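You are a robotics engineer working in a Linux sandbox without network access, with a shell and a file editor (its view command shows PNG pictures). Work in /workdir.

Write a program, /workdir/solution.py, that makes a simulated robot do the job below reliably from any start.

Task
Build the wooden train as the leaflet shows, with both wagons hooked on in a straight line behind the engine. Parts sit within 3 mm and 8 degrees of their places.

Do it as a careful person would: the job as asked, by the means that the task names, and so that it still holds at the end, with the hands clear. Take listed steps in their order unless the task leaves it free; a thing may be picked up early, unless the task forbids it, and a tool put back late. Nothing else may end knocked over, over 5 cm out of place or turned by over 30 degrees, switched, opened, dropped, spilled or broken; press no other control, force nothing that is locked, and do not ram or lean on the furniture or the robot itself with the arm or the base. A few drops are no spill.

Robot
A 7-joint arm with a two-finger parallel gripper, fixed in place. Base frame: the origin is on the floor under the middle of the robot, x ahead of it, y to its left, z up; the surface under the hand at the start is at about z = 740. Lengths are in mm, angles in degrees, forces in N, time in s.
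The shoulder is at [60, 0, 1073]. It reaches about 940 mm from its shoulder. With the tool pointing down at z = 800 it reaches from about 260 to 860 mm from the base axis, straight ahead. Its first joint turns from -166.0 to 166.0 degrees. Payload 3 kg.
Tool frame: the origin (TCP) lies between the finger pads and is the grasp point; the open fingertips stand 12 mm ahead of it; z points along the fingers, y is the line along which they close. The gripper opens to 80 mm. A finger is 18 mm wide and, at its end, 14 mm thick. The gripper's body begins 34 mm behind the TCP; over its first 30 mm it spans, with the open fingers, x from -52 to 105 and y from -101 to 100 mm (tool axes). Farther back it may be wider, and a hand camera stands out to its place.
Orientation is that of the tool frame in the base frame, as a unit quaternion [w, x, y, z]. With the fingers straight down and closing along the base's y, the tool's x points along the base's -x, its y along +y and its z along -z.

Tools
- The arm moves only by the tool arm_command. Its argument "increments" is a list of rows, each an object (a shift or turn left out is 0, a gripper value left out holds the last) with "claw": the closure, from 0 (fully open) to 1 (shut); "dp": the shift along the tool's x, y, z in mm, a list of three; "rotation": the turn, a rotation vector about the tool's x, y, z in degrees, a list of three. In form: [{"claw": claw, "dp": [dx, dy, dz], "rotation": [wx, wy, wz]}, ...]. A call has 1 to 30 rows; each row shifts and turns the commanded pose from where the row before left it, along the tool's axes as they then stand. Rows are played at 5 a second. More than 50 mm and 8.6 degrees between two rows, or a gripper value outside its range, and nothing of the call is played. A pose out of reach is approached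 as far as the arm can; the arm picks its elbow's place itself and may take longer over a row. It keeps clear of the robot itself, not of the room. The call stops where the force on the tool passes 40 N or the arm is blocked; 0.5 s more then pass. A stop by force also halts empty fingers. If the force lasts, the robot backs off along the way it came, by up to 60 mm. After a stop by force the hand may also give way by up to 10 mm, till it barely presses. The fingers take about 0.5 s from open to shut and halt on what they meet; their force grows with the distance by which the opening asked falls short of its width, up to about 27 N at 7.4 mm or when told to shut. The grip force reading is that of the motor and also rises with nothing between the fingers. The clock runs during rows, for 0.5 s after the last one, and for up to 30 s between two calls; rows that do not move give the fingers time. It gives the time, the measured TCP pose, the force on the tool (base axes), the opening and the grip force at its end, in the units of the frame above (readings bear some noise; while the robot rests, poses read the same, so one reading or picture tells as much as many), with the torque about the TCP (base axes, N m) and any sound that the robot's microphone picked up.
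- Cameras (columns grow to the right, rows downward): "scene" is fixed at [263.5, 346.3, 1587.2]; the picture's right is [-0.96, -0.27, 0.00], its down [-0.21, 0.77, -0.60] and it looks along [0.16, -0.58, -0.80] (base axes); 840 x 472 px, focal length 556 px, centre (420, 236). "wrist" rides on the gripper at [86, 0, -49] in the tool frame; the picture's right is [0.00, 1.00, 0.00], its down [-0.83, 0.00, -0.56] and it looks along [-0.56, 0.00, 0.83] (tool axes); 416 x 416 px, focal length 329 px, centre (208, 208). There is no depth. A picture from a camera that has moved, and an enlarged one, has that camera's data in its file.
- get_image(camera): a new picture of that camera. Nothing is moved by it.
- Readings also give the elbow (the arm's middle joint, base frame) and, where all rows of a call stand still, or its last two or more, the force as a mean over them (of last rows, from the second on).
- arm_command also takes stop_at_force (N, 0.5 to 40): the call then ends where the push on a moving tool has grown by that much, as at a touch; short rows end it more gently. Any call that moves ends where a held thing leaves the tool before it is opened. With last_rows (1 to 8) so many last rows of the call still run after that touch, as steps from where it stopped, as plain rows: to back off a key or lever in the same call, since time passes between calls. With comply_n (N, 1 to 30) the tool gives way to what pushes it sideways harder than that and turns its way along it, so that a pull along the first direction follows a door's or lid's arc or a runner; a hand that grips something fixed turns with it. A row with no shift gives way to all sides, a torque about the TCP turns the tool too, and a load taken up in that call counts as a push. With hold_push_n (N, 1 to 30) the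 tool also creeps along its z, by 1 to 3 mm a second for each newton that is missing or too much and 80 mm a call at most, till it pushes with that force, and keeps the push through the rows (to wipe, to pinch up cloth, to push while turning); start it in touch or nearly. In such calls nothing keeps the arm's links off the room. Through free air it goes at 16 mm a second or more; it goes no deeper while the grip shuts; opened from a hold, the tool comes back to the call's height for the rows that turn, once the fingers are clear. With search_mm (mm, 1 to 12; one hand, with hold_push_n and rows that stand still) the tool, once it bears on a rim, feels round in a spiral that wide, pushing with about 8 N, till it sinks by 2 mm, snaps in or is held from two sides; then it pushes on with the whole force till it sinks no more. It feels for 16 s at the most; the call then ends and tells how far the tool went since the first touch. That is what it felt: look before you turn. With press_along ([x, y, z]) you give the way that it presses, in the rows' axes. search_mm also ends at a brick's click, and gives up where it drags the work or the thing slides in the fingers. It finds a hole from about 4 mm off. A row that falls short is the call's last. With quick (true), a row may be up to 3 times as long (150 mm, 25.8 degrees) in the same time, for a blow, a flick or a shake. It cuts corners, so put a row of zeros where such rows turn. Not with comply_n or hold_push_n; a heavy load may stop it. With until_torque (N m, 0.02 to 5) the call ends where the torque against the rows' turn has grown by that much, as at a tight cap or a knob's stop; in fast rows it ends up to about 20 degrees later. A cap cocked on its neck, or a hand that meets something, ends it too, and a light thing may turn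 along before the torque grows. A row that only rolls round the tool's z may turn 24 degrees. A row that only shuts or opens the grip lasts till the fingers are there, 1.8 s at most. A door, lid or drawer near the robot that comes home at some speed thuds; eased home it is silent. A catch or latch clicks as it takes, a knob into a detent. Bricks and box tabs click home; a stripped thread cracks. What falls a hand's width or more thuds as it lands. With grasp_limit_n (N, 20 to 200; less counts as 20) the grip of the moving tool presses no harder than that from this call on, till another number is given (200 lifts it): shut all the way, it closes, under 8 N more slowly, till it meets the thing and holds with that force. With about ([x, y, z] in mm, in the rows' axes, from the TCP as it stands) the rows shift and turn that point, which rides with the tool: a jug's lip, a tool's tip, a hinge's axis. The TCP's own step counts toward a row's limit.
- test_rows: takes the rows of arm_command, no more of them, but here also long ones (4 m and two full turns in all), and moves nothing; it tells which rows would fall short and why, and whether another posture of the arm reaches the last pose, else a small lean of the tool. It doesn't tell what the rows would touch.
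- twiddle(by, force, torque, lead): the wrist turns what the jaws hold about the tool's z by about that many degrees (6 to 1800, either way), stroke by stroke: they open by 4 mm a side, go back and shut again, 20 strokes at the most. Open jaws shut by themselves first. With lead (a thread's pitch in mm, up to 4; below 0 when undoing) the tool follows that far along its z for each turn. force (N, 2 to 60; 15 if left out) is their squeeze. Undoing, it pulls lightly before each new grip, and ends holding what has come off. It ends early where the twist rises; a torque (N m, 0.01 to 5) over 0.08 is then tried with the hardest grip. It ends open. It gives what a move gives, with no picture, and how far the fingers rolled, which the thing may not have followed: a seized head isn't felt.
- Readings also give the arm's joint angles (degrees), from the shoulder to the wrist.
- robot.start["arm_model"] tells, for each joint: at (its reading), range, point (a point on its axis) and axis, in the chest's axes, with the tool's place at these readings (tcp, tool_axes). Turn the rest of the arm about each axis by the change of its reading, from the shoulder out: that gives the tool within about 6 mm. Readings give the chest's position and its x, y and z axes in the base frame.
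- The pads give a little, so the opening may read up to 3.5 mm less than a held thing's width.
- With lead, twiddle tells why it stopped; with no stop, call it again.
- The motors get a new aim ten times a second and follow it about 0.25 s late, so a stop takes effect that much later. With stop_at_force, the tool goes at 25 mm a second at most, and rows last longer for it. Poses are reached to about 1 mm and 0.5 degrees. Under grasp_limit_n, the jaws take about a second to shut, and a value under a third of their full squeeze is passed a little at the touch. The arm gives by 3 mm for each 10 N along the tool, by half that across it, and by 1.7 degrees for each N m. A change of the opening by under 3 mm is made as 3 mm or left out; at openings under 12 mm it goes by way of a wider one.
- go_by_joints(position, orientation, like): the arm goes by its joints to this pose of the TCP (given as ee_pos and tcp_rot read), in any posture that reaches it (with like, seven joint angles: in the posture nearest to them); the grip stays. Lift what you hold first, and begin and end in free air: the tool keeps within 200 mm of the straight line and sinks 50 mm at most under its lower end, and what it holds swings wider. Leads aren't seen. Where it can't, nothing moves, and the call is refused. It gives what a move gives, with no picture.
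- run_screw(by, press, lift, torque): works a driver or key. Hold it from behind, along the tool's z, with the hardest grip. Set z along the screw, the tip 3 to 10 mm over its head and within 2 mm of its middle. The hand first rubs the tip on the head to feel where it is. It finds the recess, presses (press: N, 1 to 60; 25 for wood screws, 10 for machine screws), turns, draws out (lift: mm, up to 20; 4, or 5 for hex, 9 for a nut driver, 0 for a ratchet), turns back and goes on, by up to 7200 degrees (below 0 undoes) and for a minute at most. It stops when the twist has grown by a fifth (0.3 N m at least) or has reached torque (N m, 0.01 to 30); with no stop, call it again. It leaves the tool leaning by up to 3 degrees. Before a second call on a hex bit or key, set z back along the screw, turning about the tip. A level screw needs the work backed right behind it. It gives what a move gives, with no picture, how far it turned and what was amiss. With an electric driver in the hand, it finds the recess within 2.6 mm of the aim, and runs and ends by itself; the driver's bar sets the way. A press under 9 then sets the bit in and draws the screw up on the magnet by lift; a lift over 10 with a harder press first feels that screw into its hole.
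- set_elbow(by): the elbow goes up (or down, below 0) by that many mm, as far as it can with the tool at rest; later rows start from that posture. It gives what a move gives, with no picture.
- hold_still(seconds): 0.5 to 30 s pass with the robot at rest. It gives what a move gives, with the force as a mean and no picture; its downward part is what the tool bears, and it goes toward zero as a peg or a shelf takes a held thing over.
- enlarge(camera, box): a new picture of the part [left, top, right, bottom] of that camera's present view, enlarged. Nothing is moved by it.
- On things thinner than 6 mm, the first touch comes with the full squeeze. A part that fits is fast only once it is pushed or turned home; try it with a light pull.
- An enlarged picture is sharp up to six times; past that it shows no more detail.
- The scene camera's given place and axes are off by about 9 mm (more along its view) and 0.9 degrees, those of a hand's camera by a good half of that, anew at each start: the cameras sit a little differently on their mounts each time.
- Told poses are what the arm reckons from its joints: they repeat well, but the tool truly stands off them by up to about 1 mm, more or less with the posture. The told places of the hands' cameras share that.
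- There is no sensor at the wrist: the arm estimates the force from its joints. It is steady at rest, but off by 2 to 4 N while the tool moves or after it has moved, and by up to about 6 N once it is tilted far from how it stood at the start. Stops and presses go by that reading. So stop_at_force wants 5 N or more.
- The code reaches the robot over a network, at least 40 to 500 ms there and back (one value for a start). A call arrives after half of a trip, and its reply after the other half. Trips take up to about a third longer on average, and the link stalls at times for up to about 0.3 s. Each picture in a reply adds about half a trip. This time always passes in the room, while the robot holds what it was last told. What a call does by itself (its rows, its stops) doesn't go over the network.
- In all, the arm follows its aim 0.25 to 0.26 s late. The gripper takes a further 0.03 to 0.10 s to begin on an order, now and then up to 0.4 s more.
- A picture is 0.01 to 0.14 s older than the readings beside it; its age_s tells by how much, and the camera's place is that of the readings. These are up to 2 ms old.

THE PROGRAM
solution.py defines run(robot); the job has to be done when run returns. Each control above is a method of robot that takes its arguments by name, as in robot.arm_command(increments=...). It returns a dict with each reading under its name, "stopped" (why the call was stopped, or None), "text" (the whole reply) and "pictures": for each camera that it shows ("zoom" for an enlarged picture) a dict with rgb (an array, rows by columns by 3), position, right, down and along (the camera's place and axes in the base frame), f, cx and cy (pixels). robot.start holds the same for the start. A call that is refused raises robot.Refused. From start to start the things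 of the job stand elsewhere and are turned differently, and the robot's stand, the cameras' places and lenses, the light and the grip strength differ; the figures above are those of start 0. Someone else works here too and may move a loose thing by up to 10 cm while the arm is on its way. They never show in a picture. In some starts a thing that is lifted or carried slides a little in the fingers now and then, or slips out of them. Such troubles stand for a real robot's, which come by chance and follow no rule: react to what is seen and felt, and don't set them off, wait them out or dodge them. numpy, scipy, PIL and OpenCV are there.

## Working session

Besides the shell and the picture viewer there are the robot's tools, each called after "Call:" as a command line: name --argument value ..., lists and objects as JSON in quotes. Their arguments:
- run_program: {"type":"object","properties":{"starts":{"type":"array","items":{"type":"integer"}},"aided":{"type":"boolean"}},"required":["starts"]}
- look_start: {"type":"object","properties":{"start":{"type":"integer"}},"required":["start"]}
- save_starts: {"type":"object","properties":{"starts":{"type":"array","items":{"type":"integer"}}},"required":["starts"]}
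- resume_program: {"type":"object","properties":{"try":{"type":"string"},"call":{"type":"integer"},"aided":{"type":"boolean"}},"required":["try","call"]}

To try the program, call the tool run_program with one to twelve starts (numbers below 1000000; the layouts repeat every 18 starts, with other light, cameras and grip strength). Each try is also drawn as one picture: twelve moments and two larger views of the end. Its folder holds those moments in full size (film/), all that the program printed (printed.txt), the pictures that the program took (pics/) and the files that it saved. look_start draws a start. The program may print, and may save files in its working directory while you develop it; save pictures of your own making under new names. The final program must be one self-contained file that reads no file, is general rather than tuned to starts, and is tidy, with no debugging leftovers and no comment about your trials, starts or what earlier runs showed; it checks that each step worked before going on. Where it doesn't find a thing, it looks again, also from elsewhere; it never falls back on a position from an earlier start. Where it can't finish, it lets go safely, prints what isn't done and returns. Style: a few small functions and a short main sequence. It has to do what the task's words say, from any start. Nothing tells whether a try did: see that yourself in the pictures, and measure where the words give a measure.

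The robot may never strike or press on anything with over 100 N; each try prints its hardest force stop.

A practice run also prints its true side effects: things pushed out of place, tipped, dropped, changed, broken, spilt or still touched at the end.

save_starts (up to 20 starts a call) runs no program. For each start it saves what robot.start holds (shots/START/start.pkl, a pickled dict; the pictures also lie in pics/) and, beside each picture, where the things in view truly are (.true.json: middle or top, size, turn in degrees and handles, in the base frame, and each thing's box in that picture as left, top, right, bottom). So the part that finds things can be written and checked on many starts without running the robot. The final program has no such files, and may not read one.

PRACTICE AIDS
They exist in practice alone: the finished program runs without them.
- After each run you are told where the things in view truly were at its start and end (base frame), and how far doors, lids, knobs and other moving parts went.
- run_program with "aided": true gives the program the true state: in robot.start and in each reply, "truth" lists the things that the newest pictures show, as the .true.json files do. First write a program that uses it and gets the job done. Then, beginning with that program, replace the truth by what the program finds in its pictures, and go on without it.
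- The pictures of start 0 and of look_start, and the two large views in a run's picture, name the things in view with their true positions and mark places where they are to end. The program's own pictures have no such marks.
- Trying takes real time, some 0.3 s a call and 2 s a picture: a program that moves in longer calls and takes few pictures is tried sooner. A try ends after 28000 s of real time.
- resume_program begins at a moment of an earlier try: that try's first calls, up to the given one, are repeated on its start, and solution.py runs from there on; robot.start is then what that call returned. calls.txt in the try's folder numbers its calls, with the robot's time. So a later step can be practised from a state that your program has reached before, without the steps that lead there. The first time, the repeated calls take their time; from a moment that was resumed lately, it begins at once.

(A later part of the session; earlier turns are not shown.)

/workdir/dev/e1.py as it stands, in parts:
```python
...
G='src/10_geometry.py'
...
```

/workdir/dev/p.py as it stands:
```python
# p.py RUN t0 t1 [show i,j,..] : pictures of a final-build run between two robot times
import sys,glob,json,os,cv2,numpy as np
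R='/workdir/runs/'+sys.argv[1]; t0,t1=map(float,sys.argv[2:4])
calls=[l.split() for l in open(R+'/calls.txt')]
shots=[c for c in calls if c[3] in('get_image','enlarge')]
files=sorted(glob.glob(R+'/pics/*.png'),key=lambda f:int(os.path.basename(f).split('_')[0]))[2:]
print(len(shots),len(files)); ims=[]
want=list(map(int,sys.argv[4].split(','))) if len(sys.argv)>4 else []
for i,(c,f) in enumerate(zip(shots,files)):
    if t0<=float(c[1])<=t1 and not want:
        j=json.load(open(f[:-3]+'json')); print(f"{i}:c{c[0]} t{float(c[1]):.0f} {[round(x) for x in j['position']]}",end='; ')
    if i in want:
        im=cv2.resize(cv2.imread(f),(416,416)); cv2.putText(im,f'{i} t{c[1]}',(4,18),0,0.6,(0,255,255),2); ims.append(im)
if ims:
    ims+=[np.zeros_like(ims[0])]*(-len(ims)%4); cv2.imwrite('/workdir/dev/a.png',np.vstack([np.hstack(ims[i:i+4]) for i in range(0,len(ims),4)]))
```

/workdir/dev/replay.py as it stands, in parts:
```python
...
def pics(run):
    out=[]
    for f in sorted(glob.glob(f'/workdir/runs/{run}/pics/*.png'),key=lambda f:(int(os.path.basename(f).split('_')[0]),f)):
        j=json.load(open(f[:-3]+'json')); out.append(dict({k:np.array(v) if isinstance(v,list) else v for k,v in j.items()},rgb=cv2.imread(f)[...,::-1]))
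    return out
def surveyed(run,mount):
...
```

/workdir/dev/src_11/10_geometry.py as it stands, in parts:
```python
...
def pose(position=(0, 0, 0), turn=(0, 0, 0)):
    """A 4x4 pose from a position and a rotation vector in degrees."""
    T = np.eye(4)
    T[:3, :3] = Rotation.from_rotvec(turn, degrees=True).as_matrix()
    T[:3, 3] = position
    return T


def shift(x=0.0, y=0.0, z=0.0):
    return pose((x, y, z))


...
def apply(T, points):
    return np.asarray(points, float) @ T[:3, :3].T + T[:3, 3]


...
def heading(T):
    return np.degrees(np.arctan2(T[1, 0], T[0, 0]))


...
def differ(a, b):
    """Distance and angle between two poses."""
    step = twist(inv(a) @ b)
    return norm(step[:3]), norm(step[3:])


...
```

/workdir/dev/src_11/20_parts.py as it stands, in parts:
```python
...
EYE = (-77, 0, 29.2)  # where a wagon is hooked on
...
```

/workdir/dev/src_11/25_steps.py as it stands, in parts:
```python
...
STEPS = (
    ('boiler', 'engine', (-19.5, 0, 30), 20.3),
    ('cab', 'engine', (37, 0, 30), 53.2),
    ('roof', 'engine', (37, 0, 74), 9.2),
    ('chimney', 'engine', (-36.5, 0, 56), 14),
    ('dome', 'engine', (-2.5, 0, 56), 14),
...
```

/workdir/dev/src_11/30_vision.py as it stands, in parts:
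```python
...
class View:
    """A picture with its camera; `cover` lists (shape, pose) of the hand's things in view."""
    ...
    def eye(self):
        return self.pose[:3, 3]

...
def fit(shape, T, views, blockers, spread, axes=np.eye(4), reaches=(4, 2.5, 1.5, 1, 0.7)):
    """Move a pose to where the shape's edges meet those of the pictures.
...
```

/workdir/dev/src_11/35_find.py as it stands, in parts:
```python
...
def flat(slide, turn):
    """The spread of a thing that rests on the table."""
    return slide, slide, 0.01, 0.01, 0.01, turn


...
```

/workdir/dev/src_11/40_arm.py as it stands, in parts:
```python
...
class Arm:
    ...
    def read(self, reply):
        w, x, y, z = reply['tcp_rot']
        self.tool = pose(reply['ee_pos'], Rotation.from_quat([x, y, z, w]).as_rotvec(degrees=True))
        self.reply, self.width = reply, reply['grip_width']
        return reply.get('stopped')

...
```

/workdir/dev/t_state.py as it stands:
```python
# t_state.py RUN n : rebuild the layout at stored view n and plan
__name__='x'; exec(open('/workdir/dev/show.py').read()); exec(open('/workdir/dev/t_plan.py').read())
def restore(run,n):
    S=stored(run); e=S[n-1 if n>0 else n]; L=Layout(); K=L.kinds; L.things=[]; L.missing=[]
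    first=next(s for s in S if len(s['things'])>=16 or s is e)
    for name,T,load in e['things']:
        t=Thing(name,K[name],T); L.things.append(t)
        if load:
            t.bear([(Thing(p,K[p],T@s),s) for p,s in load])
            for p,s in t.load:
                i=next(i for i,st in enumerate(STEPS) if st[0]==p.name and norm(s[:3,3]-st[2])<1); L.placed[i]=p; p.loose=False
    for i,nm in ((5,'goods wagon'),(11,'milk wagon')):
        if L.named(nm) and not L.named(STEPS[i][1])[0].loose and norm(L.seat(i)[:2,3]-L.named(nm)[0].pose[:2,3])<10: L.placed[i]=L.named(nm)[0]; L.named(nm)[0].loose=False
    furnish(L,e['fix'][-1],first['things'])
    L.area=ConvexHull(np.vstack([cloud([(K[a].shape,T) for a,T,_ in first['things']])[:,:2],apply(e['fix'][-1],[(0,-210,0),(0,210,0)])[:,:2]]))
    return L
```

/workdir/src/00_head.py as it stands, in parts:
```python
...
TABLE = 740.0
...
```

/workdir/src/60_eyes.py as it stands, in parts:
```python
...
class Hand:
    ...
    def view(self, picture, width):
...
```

View /workdir/dev/a.png

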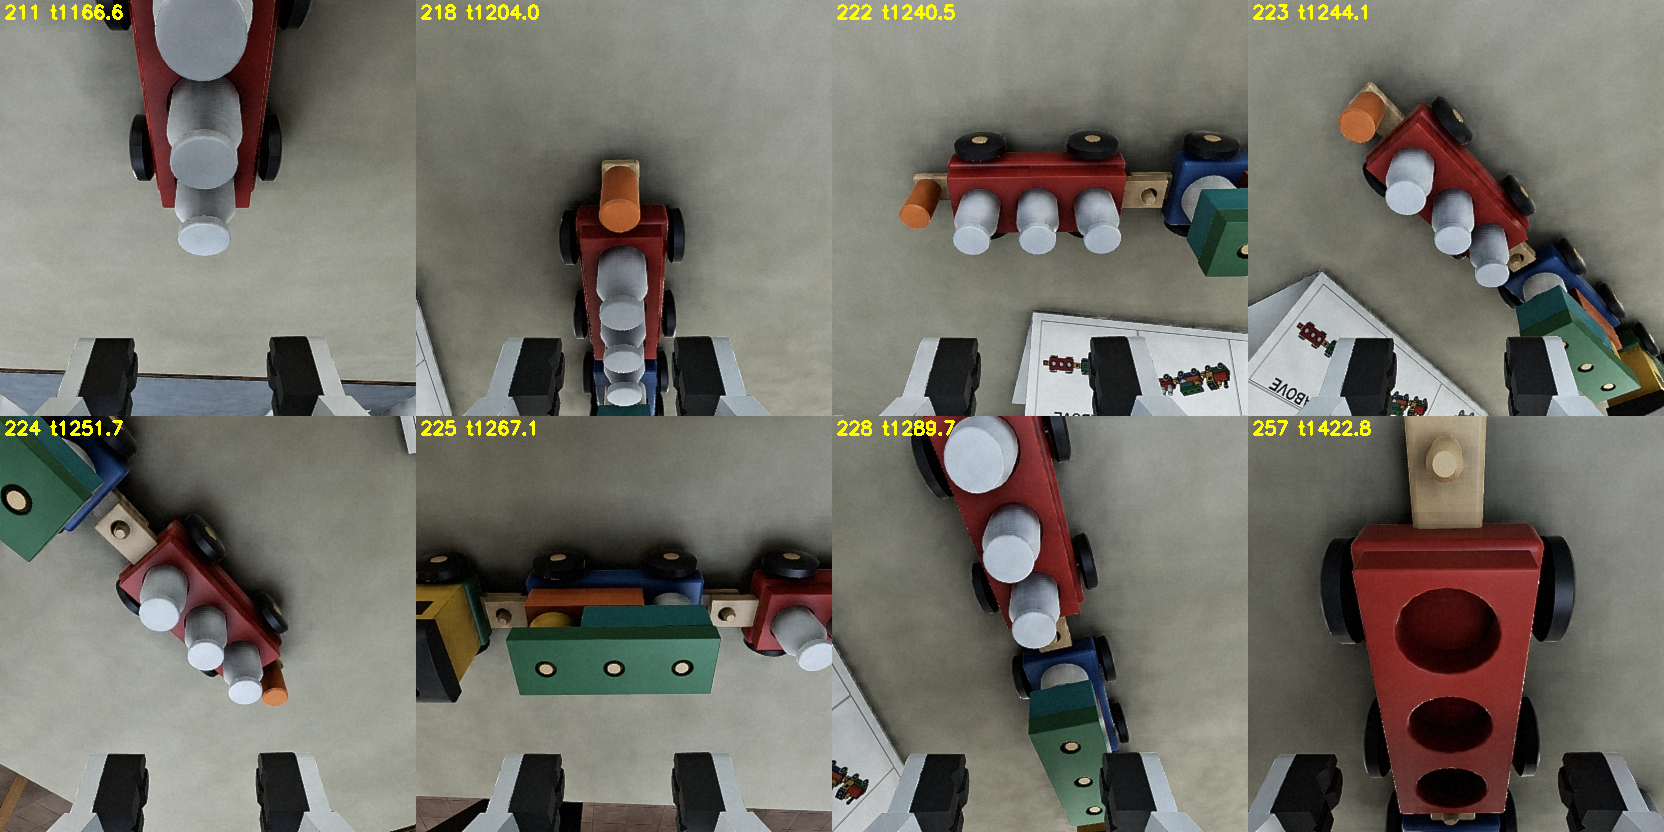

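```bash
cd /workdir && sed -n '/def kinks/,/^    def [a-z_]*(self.*/p' solution.py | head -30; sed -n '/    def inspect/,/    def sweep/p' solution.py | head -70; sed -n '/^def hooked/,/^def /p' solution.py; cat dev/replay.py | head -50
```

```text
    def kinks(self):
        """The steps whose wagons are out of line with the vehicles that they are hooked on to."""
        return [step for step, thing in self.placed.items()
                if thing.kind.turn == 360 and not coupled(thing.pose, self.seat(step))]

    def next_move(self):
    def inspect(self, carrier):
        """Measure a vehicle from several sides, and see that its parts sit in their seats."""
        side = heading(carrier.pose) - polar(carrier.pose[:3, 3])[0] + 90
        rolls = sorted(((side + turn + 135) % 360 - 135 for turn in (0, 180, 50, 230, -50, 130)),
                       key=lambda roll: abs(np.sin(np.radians(roll - side))))
        views = self.look_at(apply(carrier.pose, (0, 0, 50)), 3,
                             [(roll, lean, 210) for lean in (0, 25) for roll in rolls])
        self.locate(carrier, views or [self.look()])
        self.layout.unchecked.remove(carrier)
        for part, seat, others in reversed(self.seats(carrier)):
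            T = seat if carrier.buries(part) else whereabouts(part, seat, views, others)
            if T is not seat:
                print(f'Trouble: the {part.name} is not in its seat.')
                self.layout.detach(part, carrier)
                if T is not None:
                    self.layout.found(part, T, perched=True)
        for step in self.layout.kinks():
            wagon = self.layout.placed[step]
            if wagon.name == 'milk wagon' or not wagon.load:
                print(f'Trouble: the {wagon.name} is not hooked on in line.')
                self.layout.unhook(step)

    def lean(self, part, seat, blockers):
        """A part's lean toward its seat's y and its pose, measured in an enlarged picture."""
        view, middle = View(self.sample), apply(seat, part.shape.centre + 5 * UP)
        view.pose = self.arm.tool @ self.mount @ self.correction
        half = int(27 * view.scale(middle))
        at = view.project(middle).clip(half, view.size - half).astype(int)
        picture = self.arm.enlargement(np.r_[at - half, at + half].tolist())
        view = View(picture, self.correction, [(hand_shape(round(self.arm.width)), self.arm.tool)])
        fits = [fit(part.shape, T, [view], blockers, (1, 1, 0.3, 10, 0.3, 0.1), seat,
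                    (2.5, 2, 1.5, 1, 0.7, 0.5, 0.4, 0.3)) for T in rocked(part, seat)]
        T, support, _ = max(fits, key=lambda entry: entry[1])
        if support < 0.3 or not seated(part, T, seat):
            self.layout.doubt(*self.layout.named('engine'))
            raise Trouble(f'the {part.name} does not show in its seat')
        return -twist(inv(seat) @ T)[3], T

    def sweep(self, span):
def hooked(wagon, seat, views, blockers):
    """Does a wagon stand level in its seat, rather than with its eye on top of the pin?"""
    level, tilted = (fit(wagon.shape, T, views, blockers, (2, 2, 0.5, 0.1, 0.5, 1))[1]
                     for T in (wagon.pose, propped(wagon.pose)))
    return level > tilted and coupled(wagon.pose, seat)


def find_leaflet(shape, views):
# helpers to replay the survey of a final-build run from its pictures
import sys; A=sys.argv[1:]; sys.argv=sys.argv[:1]
exec(open('/workdir/dev/t_state.py').read())
def pics(run):
    out=[]
    for f in sorted(glob.glob(f'/workdir/runs/{run}/pics/*.png'),key=lambda f:(int(os.path.basename(f).split('_')[0]),f)):
        j=json.load(open(f[:-3]+'json')); out.append(dict({k:np.array(v) if isinstance(v,list) else v for k,v in j.items()},rgb=cv2.imread(f)[...,::-1]))
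    return out
def surveyed(run,mount):
    P=pics(run); h=Hand.__new__(Hand); h.sample=P[1]; h.mount=mount; h.correction,h.tint=np.eye(4),None; h.held,h.anchor,h.unsure=None,None,False
    ov=View(P[0]); h.middle=polar(ov.ground(ov.centre))[0]; it=iter(P[2:])
    class FA:
        aim=tool=View(P[1]).told@inv(mount); width=opening=80.; adrift=False; reply={'joint angles':[0]*7}
        def follow(s,poses,*a,**k): s.aim=s.tool=poses[-1]
        def jump(s,T): s.aim=s.tool=T
        def picture(s): return next(it)
    h.arm=FA(); h.survey(45); return h,P[2:]
```

View /workdir/runs/096_start138/film.png

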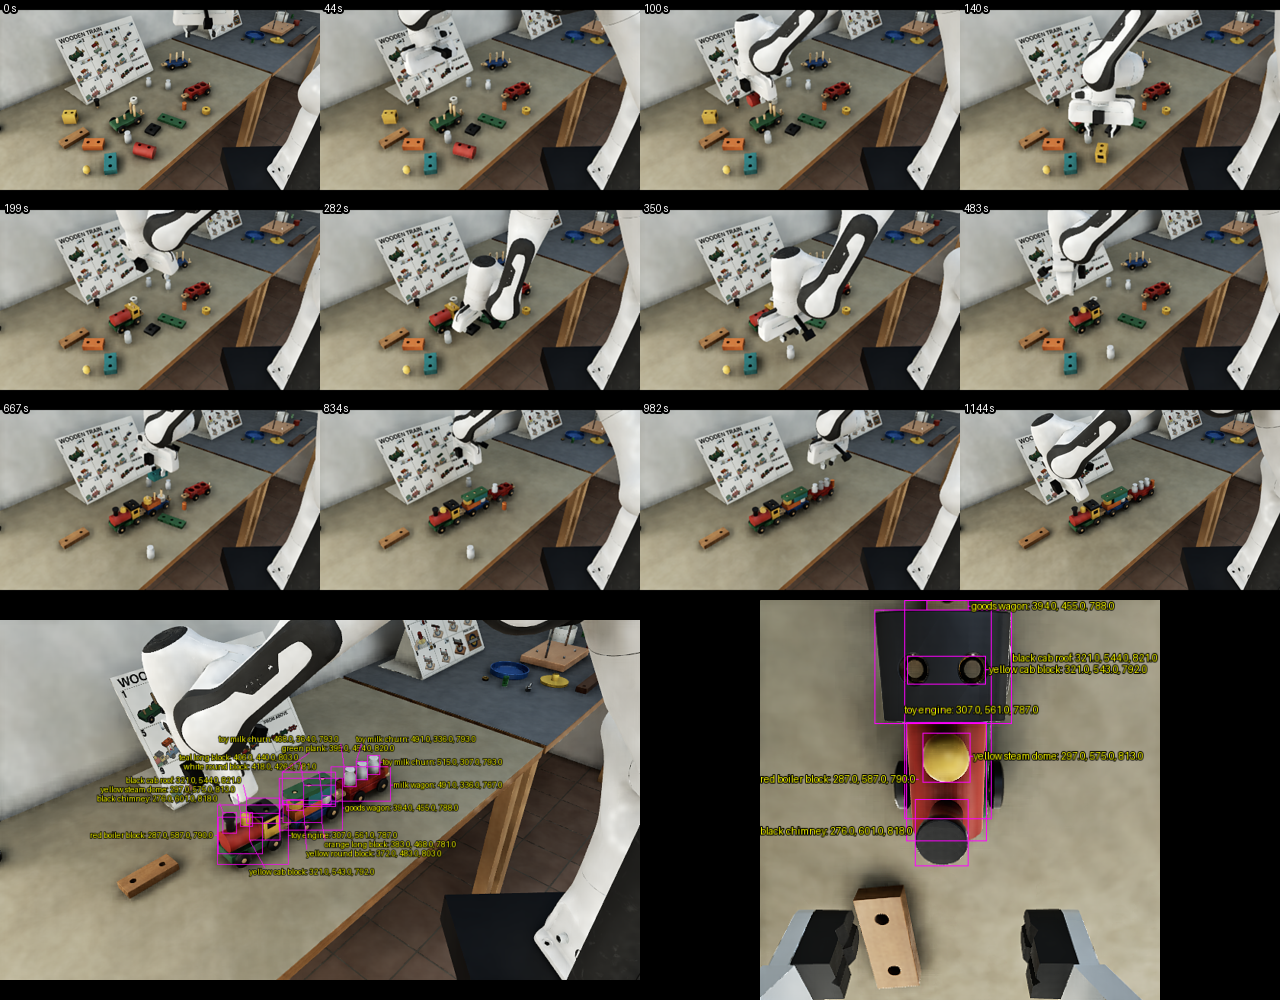

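```bash
cd /workdir && sed -n '/^def coupled/,/^def /p' solution.py; cat dev/t_state.py | head -20; grep -n "mount" solution.py | head; sed -n '/    def seat(/,/    def /p' solution.py
```

```text
def coupled(T, seat):
    """Is T the pose of a wagon that has its eye on the pin, and stands in line?"""
    return norm(apply(T, EYE) - apply(seat, EYE)) < 5 and differ(T, seat)[1] < 5


def hooked(wagon, seat, views, blockers):
# t_state.py RUN n : rebuild the layout at stored view n and plan
__name__='x'; exec(open('/workdir/dev/show.py').read()); exec(open('/workdir/dev/t_plan.py').read())
def restore(run,n):
    S=stored(run); e=S[n-1 if n>0 else n]; L=Layout(); K=L.kinds; L.things=[]; L.missing=[]
    first=next(s for s in S if len(s['things'])>=16 or s is e)
    for name,T,load in e['things']:
        t=Thing(name,K[name],T); L.things.append(t)
        if load:
            t.bear([(Thing(p,K[p],T@s),s) for p,s in load])
            for p,s in t.load:
                i=next(i for i,st in enumerate(STEPS) if st[0]==p.name and norm(s[:3,3]-st[2])<1); L.placed[i]=p; p.loose=False
    for i,nm in ((5,'goods wagon'),(11,'milk wagon')):
        if L.named(nm) and not L.named(STEPS[i][1])[0].loose and norm(L.seat(i)[:2,3]-L.named(nm)[0].pose[:2,3])<10: L.placed[i]=L.named(nm)[0]; L.named(nm)[0].loose=False
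    furnish(L,e['fix'][-1],first['things'])
    L.area=ConvexHull(np.vstack([cloud([(K[a].shape,T) for a,T,_ in first['things']])[:,:2],apply(e['fix'][-1],[(0,-210,0),(0,210,0)])[:,:2]]))
    return L
1705:        self.mount = inv(self.arm.tool) @ View(self.sample).told
1718:        view.tool = view.told @ inv(self.mount)
1823:        return T @ shift(*-apply(self.mount, distance * ray))
1828:        view.pose = T @ self.mount @ self.correction
1923:        view.pose = self.arm.tool @ self.mount @ self.correction
2181:def mount(hand, goal, wary):
2214:    (mount if final else park)(hand, move.goal, wary)
    def seat(self, step):
        """Where the part of a step belongs, as the train stands now."""
        _, carrier, place, _ = STEPS[step]
        if self.named(carrier)[0].loose:
            return self.seat([s[0] for s in STEPS].index(carrier)) @ shift(*place)
        return self.named(carrier)[0].pose @ shift(*place)

    def coming(self, until):
```

```bash
cd /workdir && cat > /tmp/r140.py <<'EOF'
exec(open('/workdir/dev/replay.py').read())
P=pics('096_start140')
import pickle
mount=None
# the camera's mount from the first picture and the start pose of a saved start of the same robot
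S=pickle.load(open('/workdir/shots/0/start.pkl','rb'))
from scipy.spatial.transform import Rotation as Ro
T=np.eye(4); q=S['tcp_rot']; T[:3,:3]=Ro.from_quat([*q[1:],q[0]]).as_matrix(); T[:3,3]=S['ee_pos']
mount=inv(T)@View(S['pictures']['wrist']).told
h,Q=surveyed('096_start140',mount)
K=h.layout.kinds
def meas(name,guess,idx):
    vs=[h.view(Q[i],30) for i in idx]
    T,s,_=fit(K[name].shape,guess,vs,[],flat(4,4),reaches=(8,6,4,3,2,1.5,1))
    return T,s
g0=pose((556,384,TABLE),(0,0,140)); 
e=h.layout.things[0].pose; print('engine',e[:3,3].round(1),heading(e))
for lab,mi,gi in (('first',(222,223,224),(225,226,227)),('last',(299,300,301),(302,303,304))):
    gs=e@shift(*STEPS[5][2]); 
    best=max((meas('goods wagon',gs@pose((dx,0,0),(0,0,a)),gi) for a in (-4,0,4) for dx in (-6,0,6)),key=lambda x:x[1]); G=best[0]
    ms=G@shift(*STEPS[11][2])
    M,s=max((meas('milk wagon',ms@pose((0,dy,0),(0,0,a)),mi) for a in (-5,0,5) for dy in (-5,0,5)),key=lambda x:x[1])
    print(lab,'goods',G[:2,3].round(1),round(heading(G),1),round(best[1],2),'milk',M[:2,3].round(1),round(heading(M),1),round(s,2),'eye',norm(apply(M,EYE)-apply(ms,EYE)).round(1),differ(M,ms))
EOF
timeout 550 python3 /tmp/r140.py
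```

```text
engine [443.5 476.8 740. ] -40.91936885667355
first goods [554.7 382.7] -41.0 0.29 milk [671.7 285.4] -40.2 0.74 eye 2.9 (np.float64(3.7167601934878856), np.float64(0.769746805372472))
last goods [555.  383.4] -40.3 0.42 milk [672.3 285.1] -41.0 0.71 eye 2.1 (np.float64(1.38880778253273), np.float64(0.6141601802416036))
```

```bash
cd /workdir && sed -n '/^class Layout/,/    def coming/p' solution.py; grep -n "doubt\|unchecked" solution.py; sed -n '/    def in_order/,/    def inspect/p' solution.py;  sed -n '/^def standing/,/^def /p' solution.py
```

```text
class Layout:
    """Where everything is, and what to move next."""

    def __init__(self):
        self.kinds, self.things, self.area, self.placed = catalogue(), [], None, {}
        self.unchecked = []
        self.missing = [Thing(name, kind) for name, kind in self.kinds.items()
                        for _ in range(max(1, [step[0] for step in STEPS].count(name)))]
        self.fixtures = [(Shape([('white', lathe([(105, 0), (105, 450)]))]), shift(60, 0, TABLE))]

    @property
    def todo(self):
        return [step for step in range(len(STEPS)) if step not in self.placed]

    @property
    def lacking(self):
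        """Those of the missing things that the train needs."""
        return [thing for thing in self.missing if thing.kind.grips]

    def attach(self, step, thing, carrier):
        """Note that a step is done, which is yet to be checked."""
        self.placed[step], thing.loose = thing, False
        if thing.kind.turn < 360:
            carrier.bear(carrier.load + [(thing, shift(*STEPS[step][2]))])
            self.things.remove(thing)
        self.doubt(carrier)

    def doubt(self, *vehicles):
        self.unchecked += [vehicle for vehicle in vehicles if vehicle not in self.unchecked]

    def detach(self, thing, carrier):
        """Note that a part is not in its seat after all."""
        self.placed = {step: part for step, part in self.placed.items() if part is not thing}
        carrier.bear([entry for entry in carrier.load if entry[0] is not thing])
        thing.loose = True
        self.missing.append(thing)

    def unhook(self, step):
        """Note that a wagon has to be hooked on again, and that its load has to come off first."""
        wagon = self.placed.pop(step)
        wagon.loose = True
        for part, seat in wagon.load:
            self.detach(part, wagon)
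            self.found(part, wagon.pose @ seat, perched=True)

    def named(self, name):
        return [thing for thing in self.things + self.missing if thing.name == name]

    def lose(self, thing):
        """Note that a thing is not where it was thought to be.

        A part that was perched over its seat is taken to have slid in, till a look tells better.
        """
        step = next((step for step in self.todo if STEPS[step][0] == thing.name), None)
        perched, thing.perched = thing.perched and thing.kind.turn < 360, False
        if perched:
            carrier, = self.named(STEPS[step][1])
            if norm(apply(carrier.pose, STEPS[step][2])[:2] - thing.pose[:2, 3]) < 60:
                return self.attach(step, thing, carrier)
        self.things.remove(thing)
        self.missing.append(thing)
        if thing.load:
            self.doubt(thing)

    def found(self, thing, T, perched=False):
        """Note where a thing is. The corner that is kept out of begins well beyond it."""
        thing.pose, thing.perched = T, perched
        self.missing.remove(thing)
        self.things.append(thing)
        corner, where = self.fixtures[1]
        self.fixtures[1] = corner, where @ shift(max(0, (inv(where) @ T)[0, 3] + 130))

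    def bodies(self, *but):
        return self.fixtures + [t.body for t in self.things if t not in but and not t.grasp]

    def seat(self, step):
        """Where the part of a step belongs, as the train stands now."""
        _, carrier, place, _ = STEPS[step]
        if self.named(carrier)[0].loose:
            return self.seat([s[0] for s in STEPS].index(carrier)) @ shift(*place)
        return self.named(carrier)[0].pose @ shift(*place)

    def coming(self, until):
1439:        self.unchecked = []
1459:        self.doubt(carrier)
1461:    def doubt(self, *vehicles):
1462:        self.unchecked += [vehicle for vehicle in vehicles if vehicle not in self.unchecked]
1496:            self.doubt(thing)
1894:        """Does the view leave no doubt about those parts of a vehicle that it shows?"""
1906:        self.layout.unchecked.remove(carrier)
1932:            self.layout.doubt(*self.layout.named('engine'))
2173:        hand.layout.doubt(carrier)
2194:        layout.unchecked.remove(carrier)
2216:        layout.doubt(*[thing for thing in layout.things if thing.load])
2258:            hand.layout.doubt(engine)
2266:    What is held is put down first, unless it is in doubt where there is room for it.
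2308:            elif layout.unchecked and not hand.held:
2309:                hand.inspect(layout.unchecked[0])
    def in_order(self, carrier, view):
        """Does the view leave no doubt about those parts of a vehicle that it shows?"""
        scores = [at_home(part, seat, [view], others) for part, seat, others in self.seats(carrier)]
        return all(score is None or score > 0.6 for score in scores)

    def inspect(self, carrier):
def standing(thing, views, blockers):
    """Score and pose of a thing on the table, near to where it was.

    A vehicle may have rolled or turned round, and a wagon may be propped up.
    """
    free, here = open_pixels(views[-1], blockers), thing.kind.grounded(thing.pose)
    starts, best = [(here, 0.005)], (0.0, thing.pose)
    if thing.kind.turn == 360:
        starts += [(here @ shift(x), 0.005) for x in (5, -5, 10, -10, 15, -15)]
        starts += [(here @ spin(z=180), 0.005)] * thing.loose
        starts += [(propped(here), 0.1)] * (thing.name != 'engine')
    for start, margin in starts:
        T, support, _ = fit(thing.shape, start, views, blockers, (3, 3, 0.5, 0.1, 0.1, 3),
                            reaches=(5, 4, 2.5, 1.5, 1, 0.7))
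        match = overlap(thing.kind.colour, thing.shape, T, views[-1], free)[0]
        if support > 0.4 and match > 0.2 and (support + match) / 2 > best[0] + margin:
            best = (support + match) / 2, T
        if support > 0.85 and match > 0.8:
            break
    return best


def coupled(T, seat):
```

```bash
cd /workdir && python3 dev/p.py 096_start140 850 1160 | tr ';' '\n' | awk '{printf "%s %s %s%s%s; ", $1,$2,$3,$4,$5}'
```

```text
349 349 ; 150:c392 t854 [446,334,921]; 151:c394 t857 [445,335,866]; 152:c398 t863 [445,335,890]; 153:c401 t874 [555,383,1002]; 154:c403 t876 [528,408,937]; 155:c405 t881 [528,407,896]; 156:c408 t886 [527,407,981]; 157:c412 t897 [349,274,880]; 158:c414 t900 [349,274,825]; 159:c418 t907 [350,274,848]; 160:c420 t912 [624,327,1004]; 161:c422 t915 [624,328,895]; 162:c424 t919 [624,327,877]; 163:c427 t922 [624,327,943]; 164:c431 t930 [634,-34,909]; 165:c433 t933 [634,-35,855]; 166:c437 t942 [634,-35,859]; 167:c439 t947 [694,372,944]; 168:c441 t951 [742,226,835]; 169:c443 t955 [742,226,839]; 170:c445 t958 [743,226,818]; 171:c448 t962 [742,226,888]; 172:c451 t970 [635,472,964]; 173:c454 t979 [483,292,964]; 174:c456 t983 [579,265,964]; 175:c459 t991 [603,269,916]; 176:c461 t993 [602,272,861]; 177:c465 t1000 [602,271,867]; 178:c467 t1004 [732,290,936]; 179:c469 t1006 [733,290,870]; 180:c471 t1009 [734,288,872]; 181:c473 t1013 [734,289,854]; 182:c476 t1016 [733,289,920]; 183:c480 t1023 [559,92,915]; 184:c482 t1025 [560,93,861]; 185:c486 t1032 [561,94,868]; 186:c488 t1036 [743,225,935]; 187:c490 t1040 [748,222,860]; 188:c492 t1044 [749,222,843]; 189:c496 t1052 [748,223,924]; 190:c498 t1056 [747,222,862]; 191:c500 t1060 [747,222,845]; 192:c503 t1064 [747,221,912]; 193:c506 t1072 [598,193,964]; 194:c508 t1075 [694,168,965]; 195:c510 t1083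 [653,400,965]; 196:c514 t1103 [764,237,924]; 197:c516 t1106 [763,236,872]; 198:c520 t1113 [769,232,875]; 199:c522 t1116 [749,248,935]; 200:c524 t1119 [750,248,871]; 201:c526 t1122 [750,248,852]; 202:c529 t1126 [750,248,919]; 203:c534 t1138 [381,286,915]; 204:c536 t1140 [379,284,861]; 205:c538 t1142 [378,281,861]; 206:c540 t1144 [376,278,861]; 207:c544 t1152 [376,276,866]; 208:c546 t1156 [624,326,918]; 209:c548 t1159 [623,326,852];   ; 
```

```bash
cd /workdir && for r in 096_start136 096_start139; do python3 dev/p.py $r 200 700 | tr ';' '\n' | awk '{printf "%s %s %s%s%s; ", $1,$2,$3,$4,$5}' | sed 's/:c[0-9]*//g'; echo; done
```

```text
310 310 ; 48 t205 [614,2,964]; 49 t222 [667,-87,901]; 50 t224 [668,-88,848]; 51 t230 [667,-87,860]; 52 t234 [572,-181,956]; 53 t236 [571,-182,892]; 54 t241 [563,-183,870]; 55 t244 [563,-184,937]; 56 t249 [441,-122,965]; 57 t256 [673,-78,965]; 58 t258 [648,-175,964]; 59 t274 [510,-338,890]; 60 t275 [509,-337,835]; 61 t281 [509,-338,858]; 62 t285 [376,-269,874]; 63 t286 [377,-268,834]; 64 t289 [377,-269,814]; 65 t292 [376,-269,893]; 66 t299 [509,-401,916]; 67 t300 [507,-400,862]; 68 t307 [507,-401,862]; 69 t309 [352,-248,876]; 70 t311 [353,-248,837]; 71 t313 [352,-248,816]; 72 t316 [352,-249,897]; 73 t323 [624,-468,934]; 74 t325 [624,-467,879]; 75 t332 [623,-466,875]; 76 t352 [404,-85,960]; 77 t370 [508,-198,849]; 78 t373 [507,-198,830]; 79 t392 [507,-197,899]; 80 t403 [672,-77,964]; 81 t410 [440,-120,964]; 82 t413 [498,-202,964]; 83 t427 [375,-268,890]; 84 t429 [376,-268,835]; 85 t434 [376,-268,859]; 86 t441 [597,-318,970]; 87 t443 [596,-318,906]; 88 t448 [597,-319,844]; 89 t451 [596,-318,954]; 90 t460 [613,-313,891]; 91 t462 [612,-311,836]; 92 t467 [612,-312,860]; 93 t472 [608,-373,971]; 94 t474 [608,-372,907]; 95 t479 [608,-373,845]; 96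 t482 [608,-372,956]; 97 t493 [333,-363,890]; 98 t495 [333,-362,835]; 99 t500 [334,-363,860]; 100 t504 [522,-152,971]; 101 t506 [522,-151,905]; 102 t511 [522,-152,866]; 103 t514 [521,-151,954]; 104 t522 [468,114,890]; 105 t524 [468,114,834]; 106 t538 [390,26,1062]; 107 t542 [479,-44,1070]; 108 t548 [467,110,1070]; 109 t553 [403,30,937]; 110 t557 [515,-65,937]; 111 t563 [480,139,937]; 112 t568 [476,119,890]; 113 t569 [476,119,834]; 114 t575 [476,119,850]; 115 t577 [439,166,866]; 116 t578 [439,166,826]; 117 t580 [439,165,804]; 118 t583 [439,165,884]; 119 t590 [372,62,890]; 120 t591 [372,63,834]; 121 t597 [372,63,858]; 122 t602 [572,-187,972]; 123 t604 [572,-186,905]; 124 t608 [572,-187,865]; 125 t611 [572,-187,953]; 126 t618 [316,-43,921]; 127 t620 [316,-43,866]; 128 t624 [317,-43,892]; 129 t629 [590,-284,1003]; 130 t630 [578,-216,938]; 131 t633 [578,-216,920]; 132 t636 [577,-215,986]; 133 t646 [446,-652,910]; 134 t648 [447,-651,855]; 135 t655 [446,-651,858]; 136 t660 [686,-349,944]; 137 t662 [629,-492,832]; 138 t665 [629,-492,813]; 139 t668 [629,-492,882]; 140 t674 [469,-277,963]; 141 t677 [526,-358,963]; 142 t684 [644,-153,963]; 143 t694 [405,-287,916]; 144 t696 [405,-287,861];   ; 
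277 277 ; 45 t204 [444,362,881]; 46 t207 [444,362,949]; 47 t209 [458,323,965]; 48 t218 [614,499,964]; 49 t221 [654,408,964]; 50 t235 [406,608,902]; 51 t237 [406,608,847]; 52 t238 [404,603,847]; 53 t244 [404,601,859]; 54 t249 [599,355,959]; 55 t252 [599,354,894]; 56 t255 [599,354,886]; 57 t261 [600,355,958]; 58 t263 [600,354,894]; 59 t267 [600,354,886]; 60 t272 [600,354,958]; 61 t275 [600,354,893]; 62 t278 [601,355,887]; 63 t290 [416,259,878]; 64 t292 [416,259,837]; 65 t294 [417,259,817]; 66 t298 [416,259,895]; 67 t302 [453,337,1062]; 68 t305 [568,333,1070]; 69 t311 [464,450,1070]; 70 t316 [458,320,964]; 71 t325 [616,498,963]; 72 t331 [554,292,963]; 73 t342 [472,224,902]; 74 t344 [471,224,848]; 75 t350 [469,224,860]; 76 t362 [427,292,1061]; 77 t366 [542,283,1070]; 78 t372 [442,405,1069]; 79 t377 [459,321,963]; 80 t386 [617,498,963]; 81 t391 [555,292,963]; 82 t410 [456,308,1062]; 83 t414 [570,299,1070]; 84 t420 [471,421,1070]; 85 t426 [426,221,915]; 86 t430 [552,190,915]; 87 t437 [443,337,915]; 88 t457 [503,203,911]; 89 t459 [502,203,856]; 90 t465 [502,204,871]; 91 t470 [334,217,885]; 92 t472 [334,217,845]; 93 t474 [334,216,826]; 94 t478 [334,216,906]; 95 t492 [506,176,851]; 96 t494 [508,175,797]; 97 t499 [508,174,812]; 98 t504 [382,215,931]; 99 t507 [381,214,894]; 100 t509 [382,214,871]; 101 t512 [380,214,950]; 102 t518 [445,146,902]; 103 t520 [444,148,847]; 104 t522 [442,146,848]; 105 t523 [439,144,848]; 106 t529 [438,142,861]; 107 t534 [600,356,957]; 108 t536 [599,355,892]; 109 t542 [606,363,871]; 110 t546 [606,362,938]; 111 t551 [459,321,964]; 112 t558 [616,498,963]; 113 t561 [656,406,964]; 114 t576 [726,218,890]; 115 t578 [725,220,835]; 116 t584 [726,220,850]; 117 t589 [412,194,871]; 118 t590 [411,193,830]; 119 t594 [411,194,809]; 120 t597 [412,194,888]; 121 t606 [703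,233,915]; 122 t608 [702,236,862]; 123 t609 [703,239,862]; 124 t610 [704,241,862]; 125 t618 [704,243,862]; 126 t621 [668,138,877]; 127 t624 [668,138,837]; 128 t627 [668,138,818]; 129 t631 [667,137,898]; 130 t641 [780,125,934]; 131 t643 [781,128,879]; 132 t651 [781,127,875]; 133 t656 [407,330,959]; 134 t676 [558,301,848]; 135 t692 [558,302,849];   ; 
```

```bash
cd /workdir && python3 dev/p.py 096_start136 0 0 55,58,78,79,80,81,82,124 && cp dev/a.png dev/a1.png && python3 dev/p.py 096_start139 0 0 53,55,56,62,66,75,77,80 && python3 -c "
import cv2,numpy as np
cv2.imwrite('/workdir/dev/b.png',np.vstack([cv2.imread('/workdir/dev/a1.png'),cv2.imread('/workdir/dev/a.png')]))"; python3 dev/p.py 096_start136 700 1290 | tr ';' '\n' | awk '{printf "%s %s %s%s%s; ", $1,$2,$3,$4,$5}' | sed 's/:c[0-9]*//g'; sed -n '/^STEPS/,/^)/p' solution.py | head -30
```

```text
310 310
277 277
310 310 ; 145 t702 [404,-287,867]; 146 t705 [577,-451,936]; 147 t707 [577,-451,871]; 148 t710 [578,-451,853]; 149 t712 [578,-451,920]; 150 t718 [367,-350,916]; 151 t720 [368,-350,861]; 152 t726 [370,-349,867]; 153 t729 [650,-486,936]; 154 t731 [650,-486,872]; 155 t734 [650,-487,853]; 156 t737 [649,-486,916]; 157 t746 [396,24,916]; 158 t748 [396,24,861]; 159 t754 [396,24,867]; 160 t758 [605,-362,935]; 161 t762 [605,-362,873]; 162 t765 [605,-362,854]; 163 t767 [605,-362,921]; 164 t773 [468,-344,902]; 165 t775 [468,-343,847]; 166 t780 [468,-343,872]; 167 t782 [601,-341,936]; 168 t784 [613,-401,871]; 169 t788 [613,-401,846]; 170 t791 [613,-401,919]; 171 t796 [440,-121,964]; 172 t805 [673,-78,964]; 173 t810 [498,-202,964]; 174 t826 [433,-100,1062]; 175 t829 [493,-196,1070]; 176 t835 [533,-45,1070]; 177 t841 [620,-55,915]; 178 t845 [702,-155,915]; 179 t849 [739,-72,937]; 180 t860 [542,48,1008]; 181 t864 [699,-81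,1009]; 182 t868 [638,58,1042]; 183 t874 [469,-278,965]; 184 t879 [642,-154,965]; 185 t883 [493,-182,965]; 186 t886 [496,-433,965]; 187 t891 [704,-484,966]; 188 t895 [555,-513,965]; 189 t911 [621,33,897]; 190 t912 [622,34,839]; 191 t918 [622,35,853]; 192 t922 [388,44,868]; 193 t924 [389,44,829]; 194 t926 [388,43,808]; 195 t929 [388,44,888]; 196 t934 [423,102,941]; 197 t936 [423,102,886]; 198 t941 [423,102,899]; 199 t953 [315,66,1062]; 200 t957 [415,12,1070]; 201 t963 [377,162,1070]; 202 t969 [343,94,921]; 203 t973 [463,34,920]; 204 t979 [388,207,921]; 205 t986 [434,124,941]; 206 t988 [434,124,885]; 207 t993 [434,124,898]; 208 t1004 [335,84,1061]; 209 t1008 [437,33,1070]; 210 t1013 [392,183,1070]; 211 t1019 [450,138,934]; 212 t1023 [570,80,933]; 213 t1030 [492,252,933]; 214 t1069 [585,112,930]; 215 t1070 [586,112,875]; 216 t1072 [584,111,875]; 217 t1078 [583,110,876]; 218 t1084 [359,147,890]; 219 t1086 [359,147,850]; 220 t1088 [359,146,830]; 221 t1091 [359,146,910]; 222 t1115 [462,182,863]; 223 t1116 [465,180,808]; 224 t1122 [465,180,813]; 225 t1128 [419,67,915]; 226 t1129 [418,67,876]; 227 t1132 [418,68,854]; 228 t1135 [418,66,933]; 229 t1140 [447,-34,859]; 230 t1142 [445,-34,804]; 231 t1147 [445,-35,818]; 232 t1152 [413,105,941]; 233 t1153 [413,105,901]; 234 t1156 [413,105,882]; 235 t1158 [413,104,961]; 236 t1165 [336,51,913]; 237 t1167 [336,53,858]; 238 t1168 [334,56,858]; 239 t1174 [333,57,870]; 240 t1177 [468,-84,968]; 241 t1179 [467,-85,902]; 242 t1185 [478,-83,893]; 243 t1188 [478,-83,960]; 244 t1196 [673,-85,964]; 245 t1203 [441,-127,964]; 246 t1206 [499,-207,964]; 247 t1225 [626,2,852]; 248 t1226 [626,3,797]; 249 t1232 [626,3,812]; 250 t1238 [412,80,927]; 251 t1239 [412,80,886]; 252 t1242 [413,80,866]; 253 t1245 [412,80,945]; 254 t1251 [371,156,903]; 255 t1252 [371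,155,848]; 256 t1254 [375,157,847]; 257 t1259 [376,158,861]; 258 t1263 [542,-20,958]; 259 t1265 [541,-19,893]; 260 t1270 [531,-21,871]; 261 t1273 [530,-21,938]; 262 t1283 [673,-82,965];   ; STEPS = (
    ('boiler', 'engine', (-19.5, 0, 30), 20.3),
    ('cab', 'engine', (37, 0, 30), 53.2),
    ('roof', 'engine', (37, 0, 74), 9.2),
    ('chimney', 'engine', (-36.5, 0, 56), 14),
    ('dome', 'engine', (-2.5, 0, 56), 14),
    ('goods wagon', 'engine', (154, 0, 0), 14.5),
    ('orange block', 'goods wagon', (-18.5, 0, 30), 55),
    ('white ring', 'goods wagon', (37, 0, 30), 55),
    ('yellow ring', 'goods wagon', (-37, 0, 52), 33),
    ('teal block', 'goods wagon', (18.5, 0, 52), 33),
    ('plank', 'goods wagon', (0, 0, 74), 11),
    ('milk wagon', 'goods wagon', (154, 0, 0), 14.5),
    ('churn', 'milk wagon', (-37, 0, 30), 12),
    ('churn', 'milk wagon', (0, 0, 30), 12),
    ('churn', 'milk wagon', (37, 0, 30), 12),
    ('lamp', 'milk wagon', (77, 0, 18.5), 18),
)
```

View /workdir/dev/b.png

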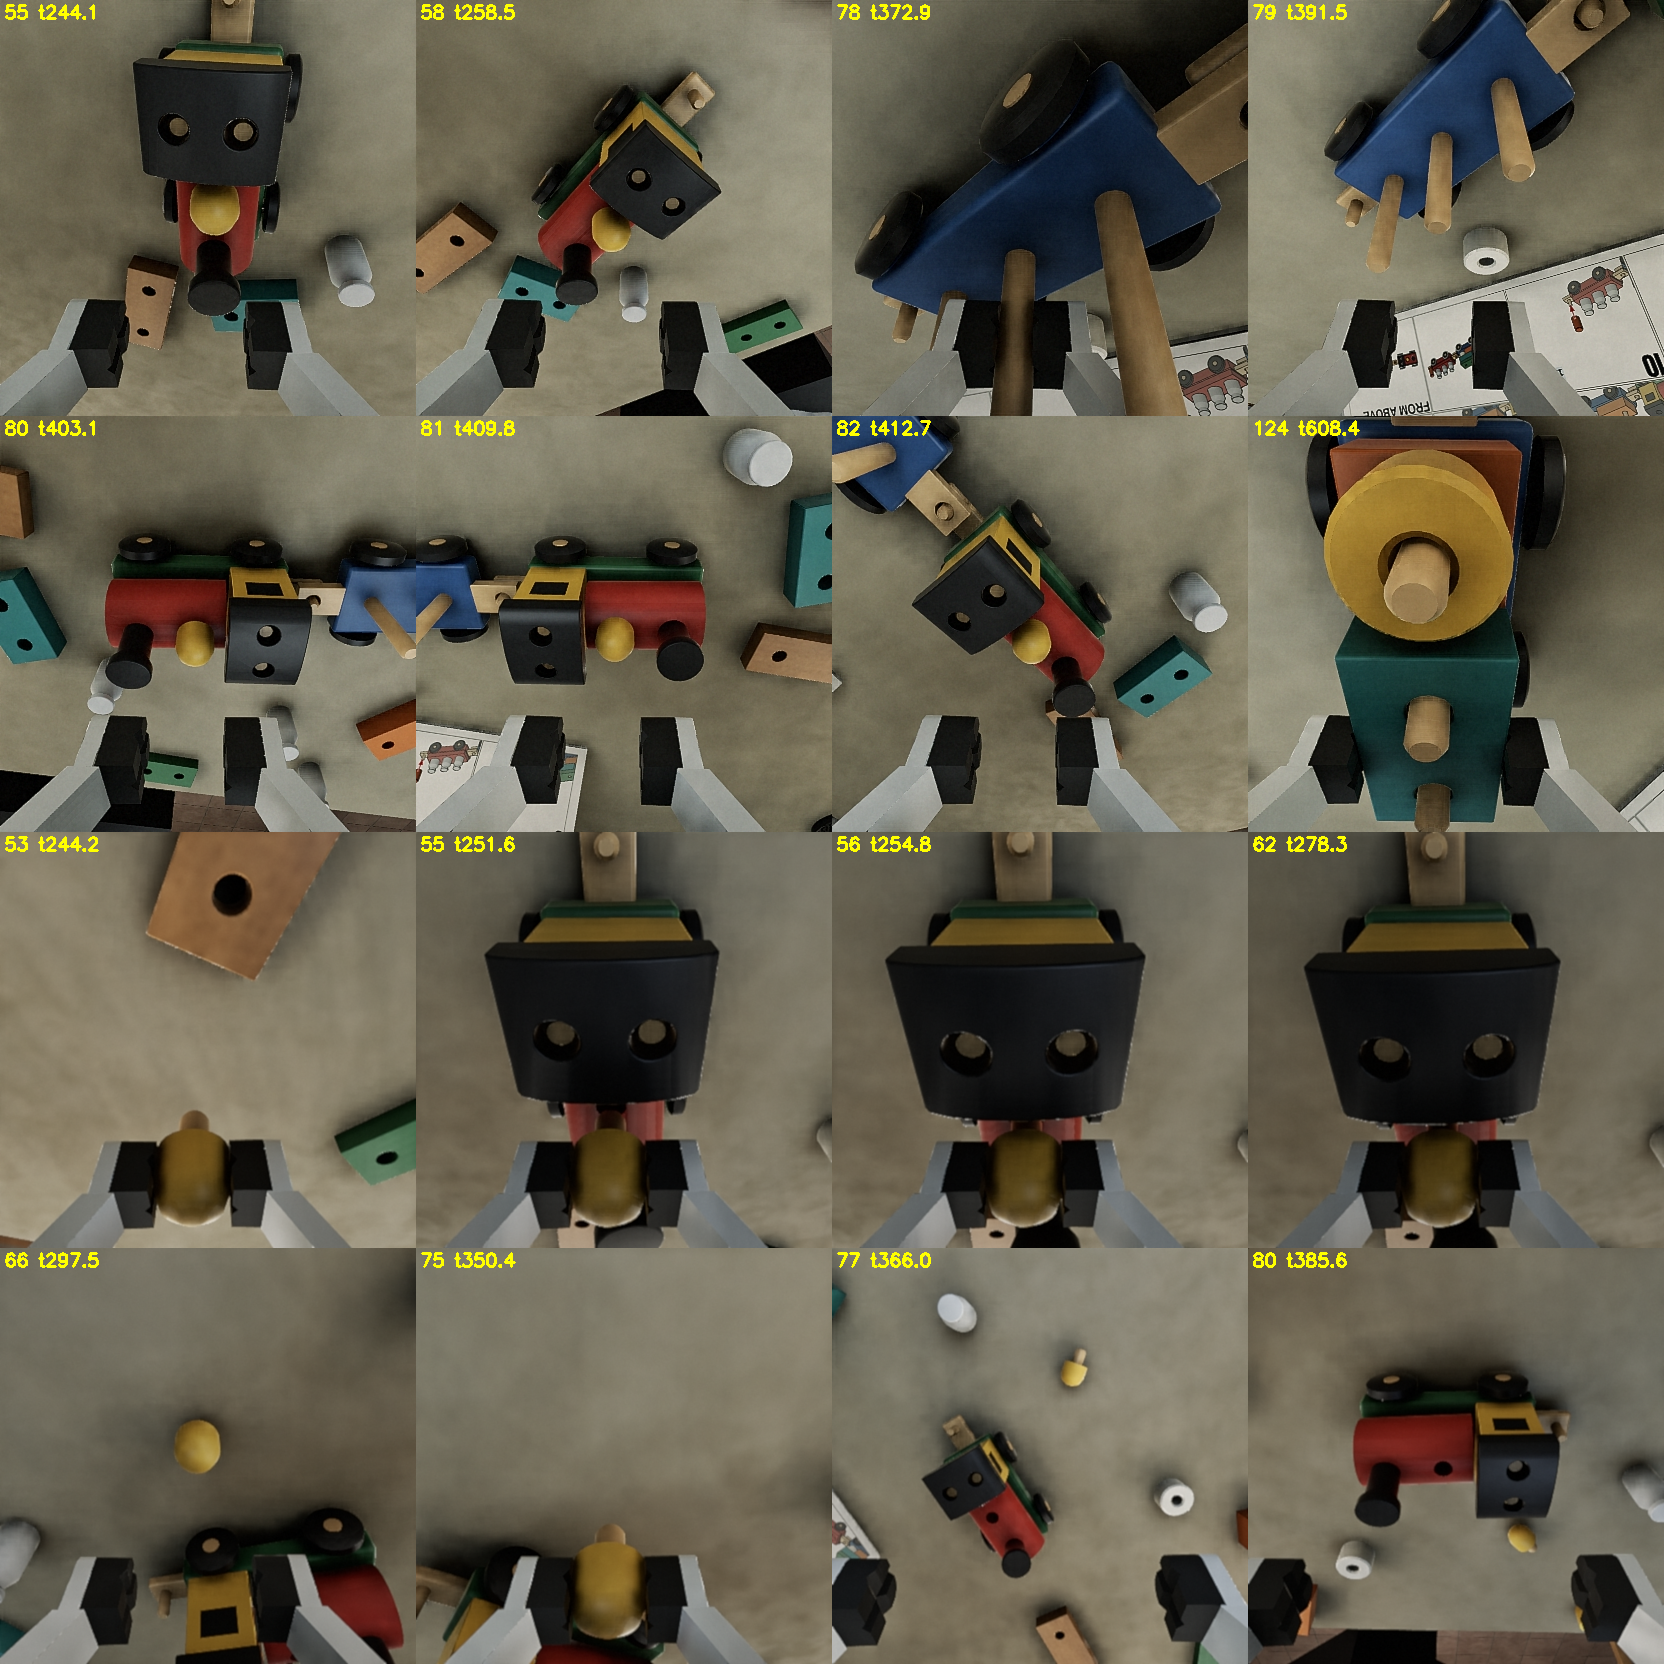

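```bash
cd /workdir && python3 dev/p.py 096_start136 0 0 101,103,106,123,132,140,141,142,171,172,173,175; ls runs/096_start136/film
```

```text
310 310
00_0s.png
01_41s.png
02_100s.png
03_163s.png
04_239s.png
05_352s.png
06_497s.png
07_690s.png
08_906s.png
09_1120s.png
10_1308s.png
11_1465s.png
```

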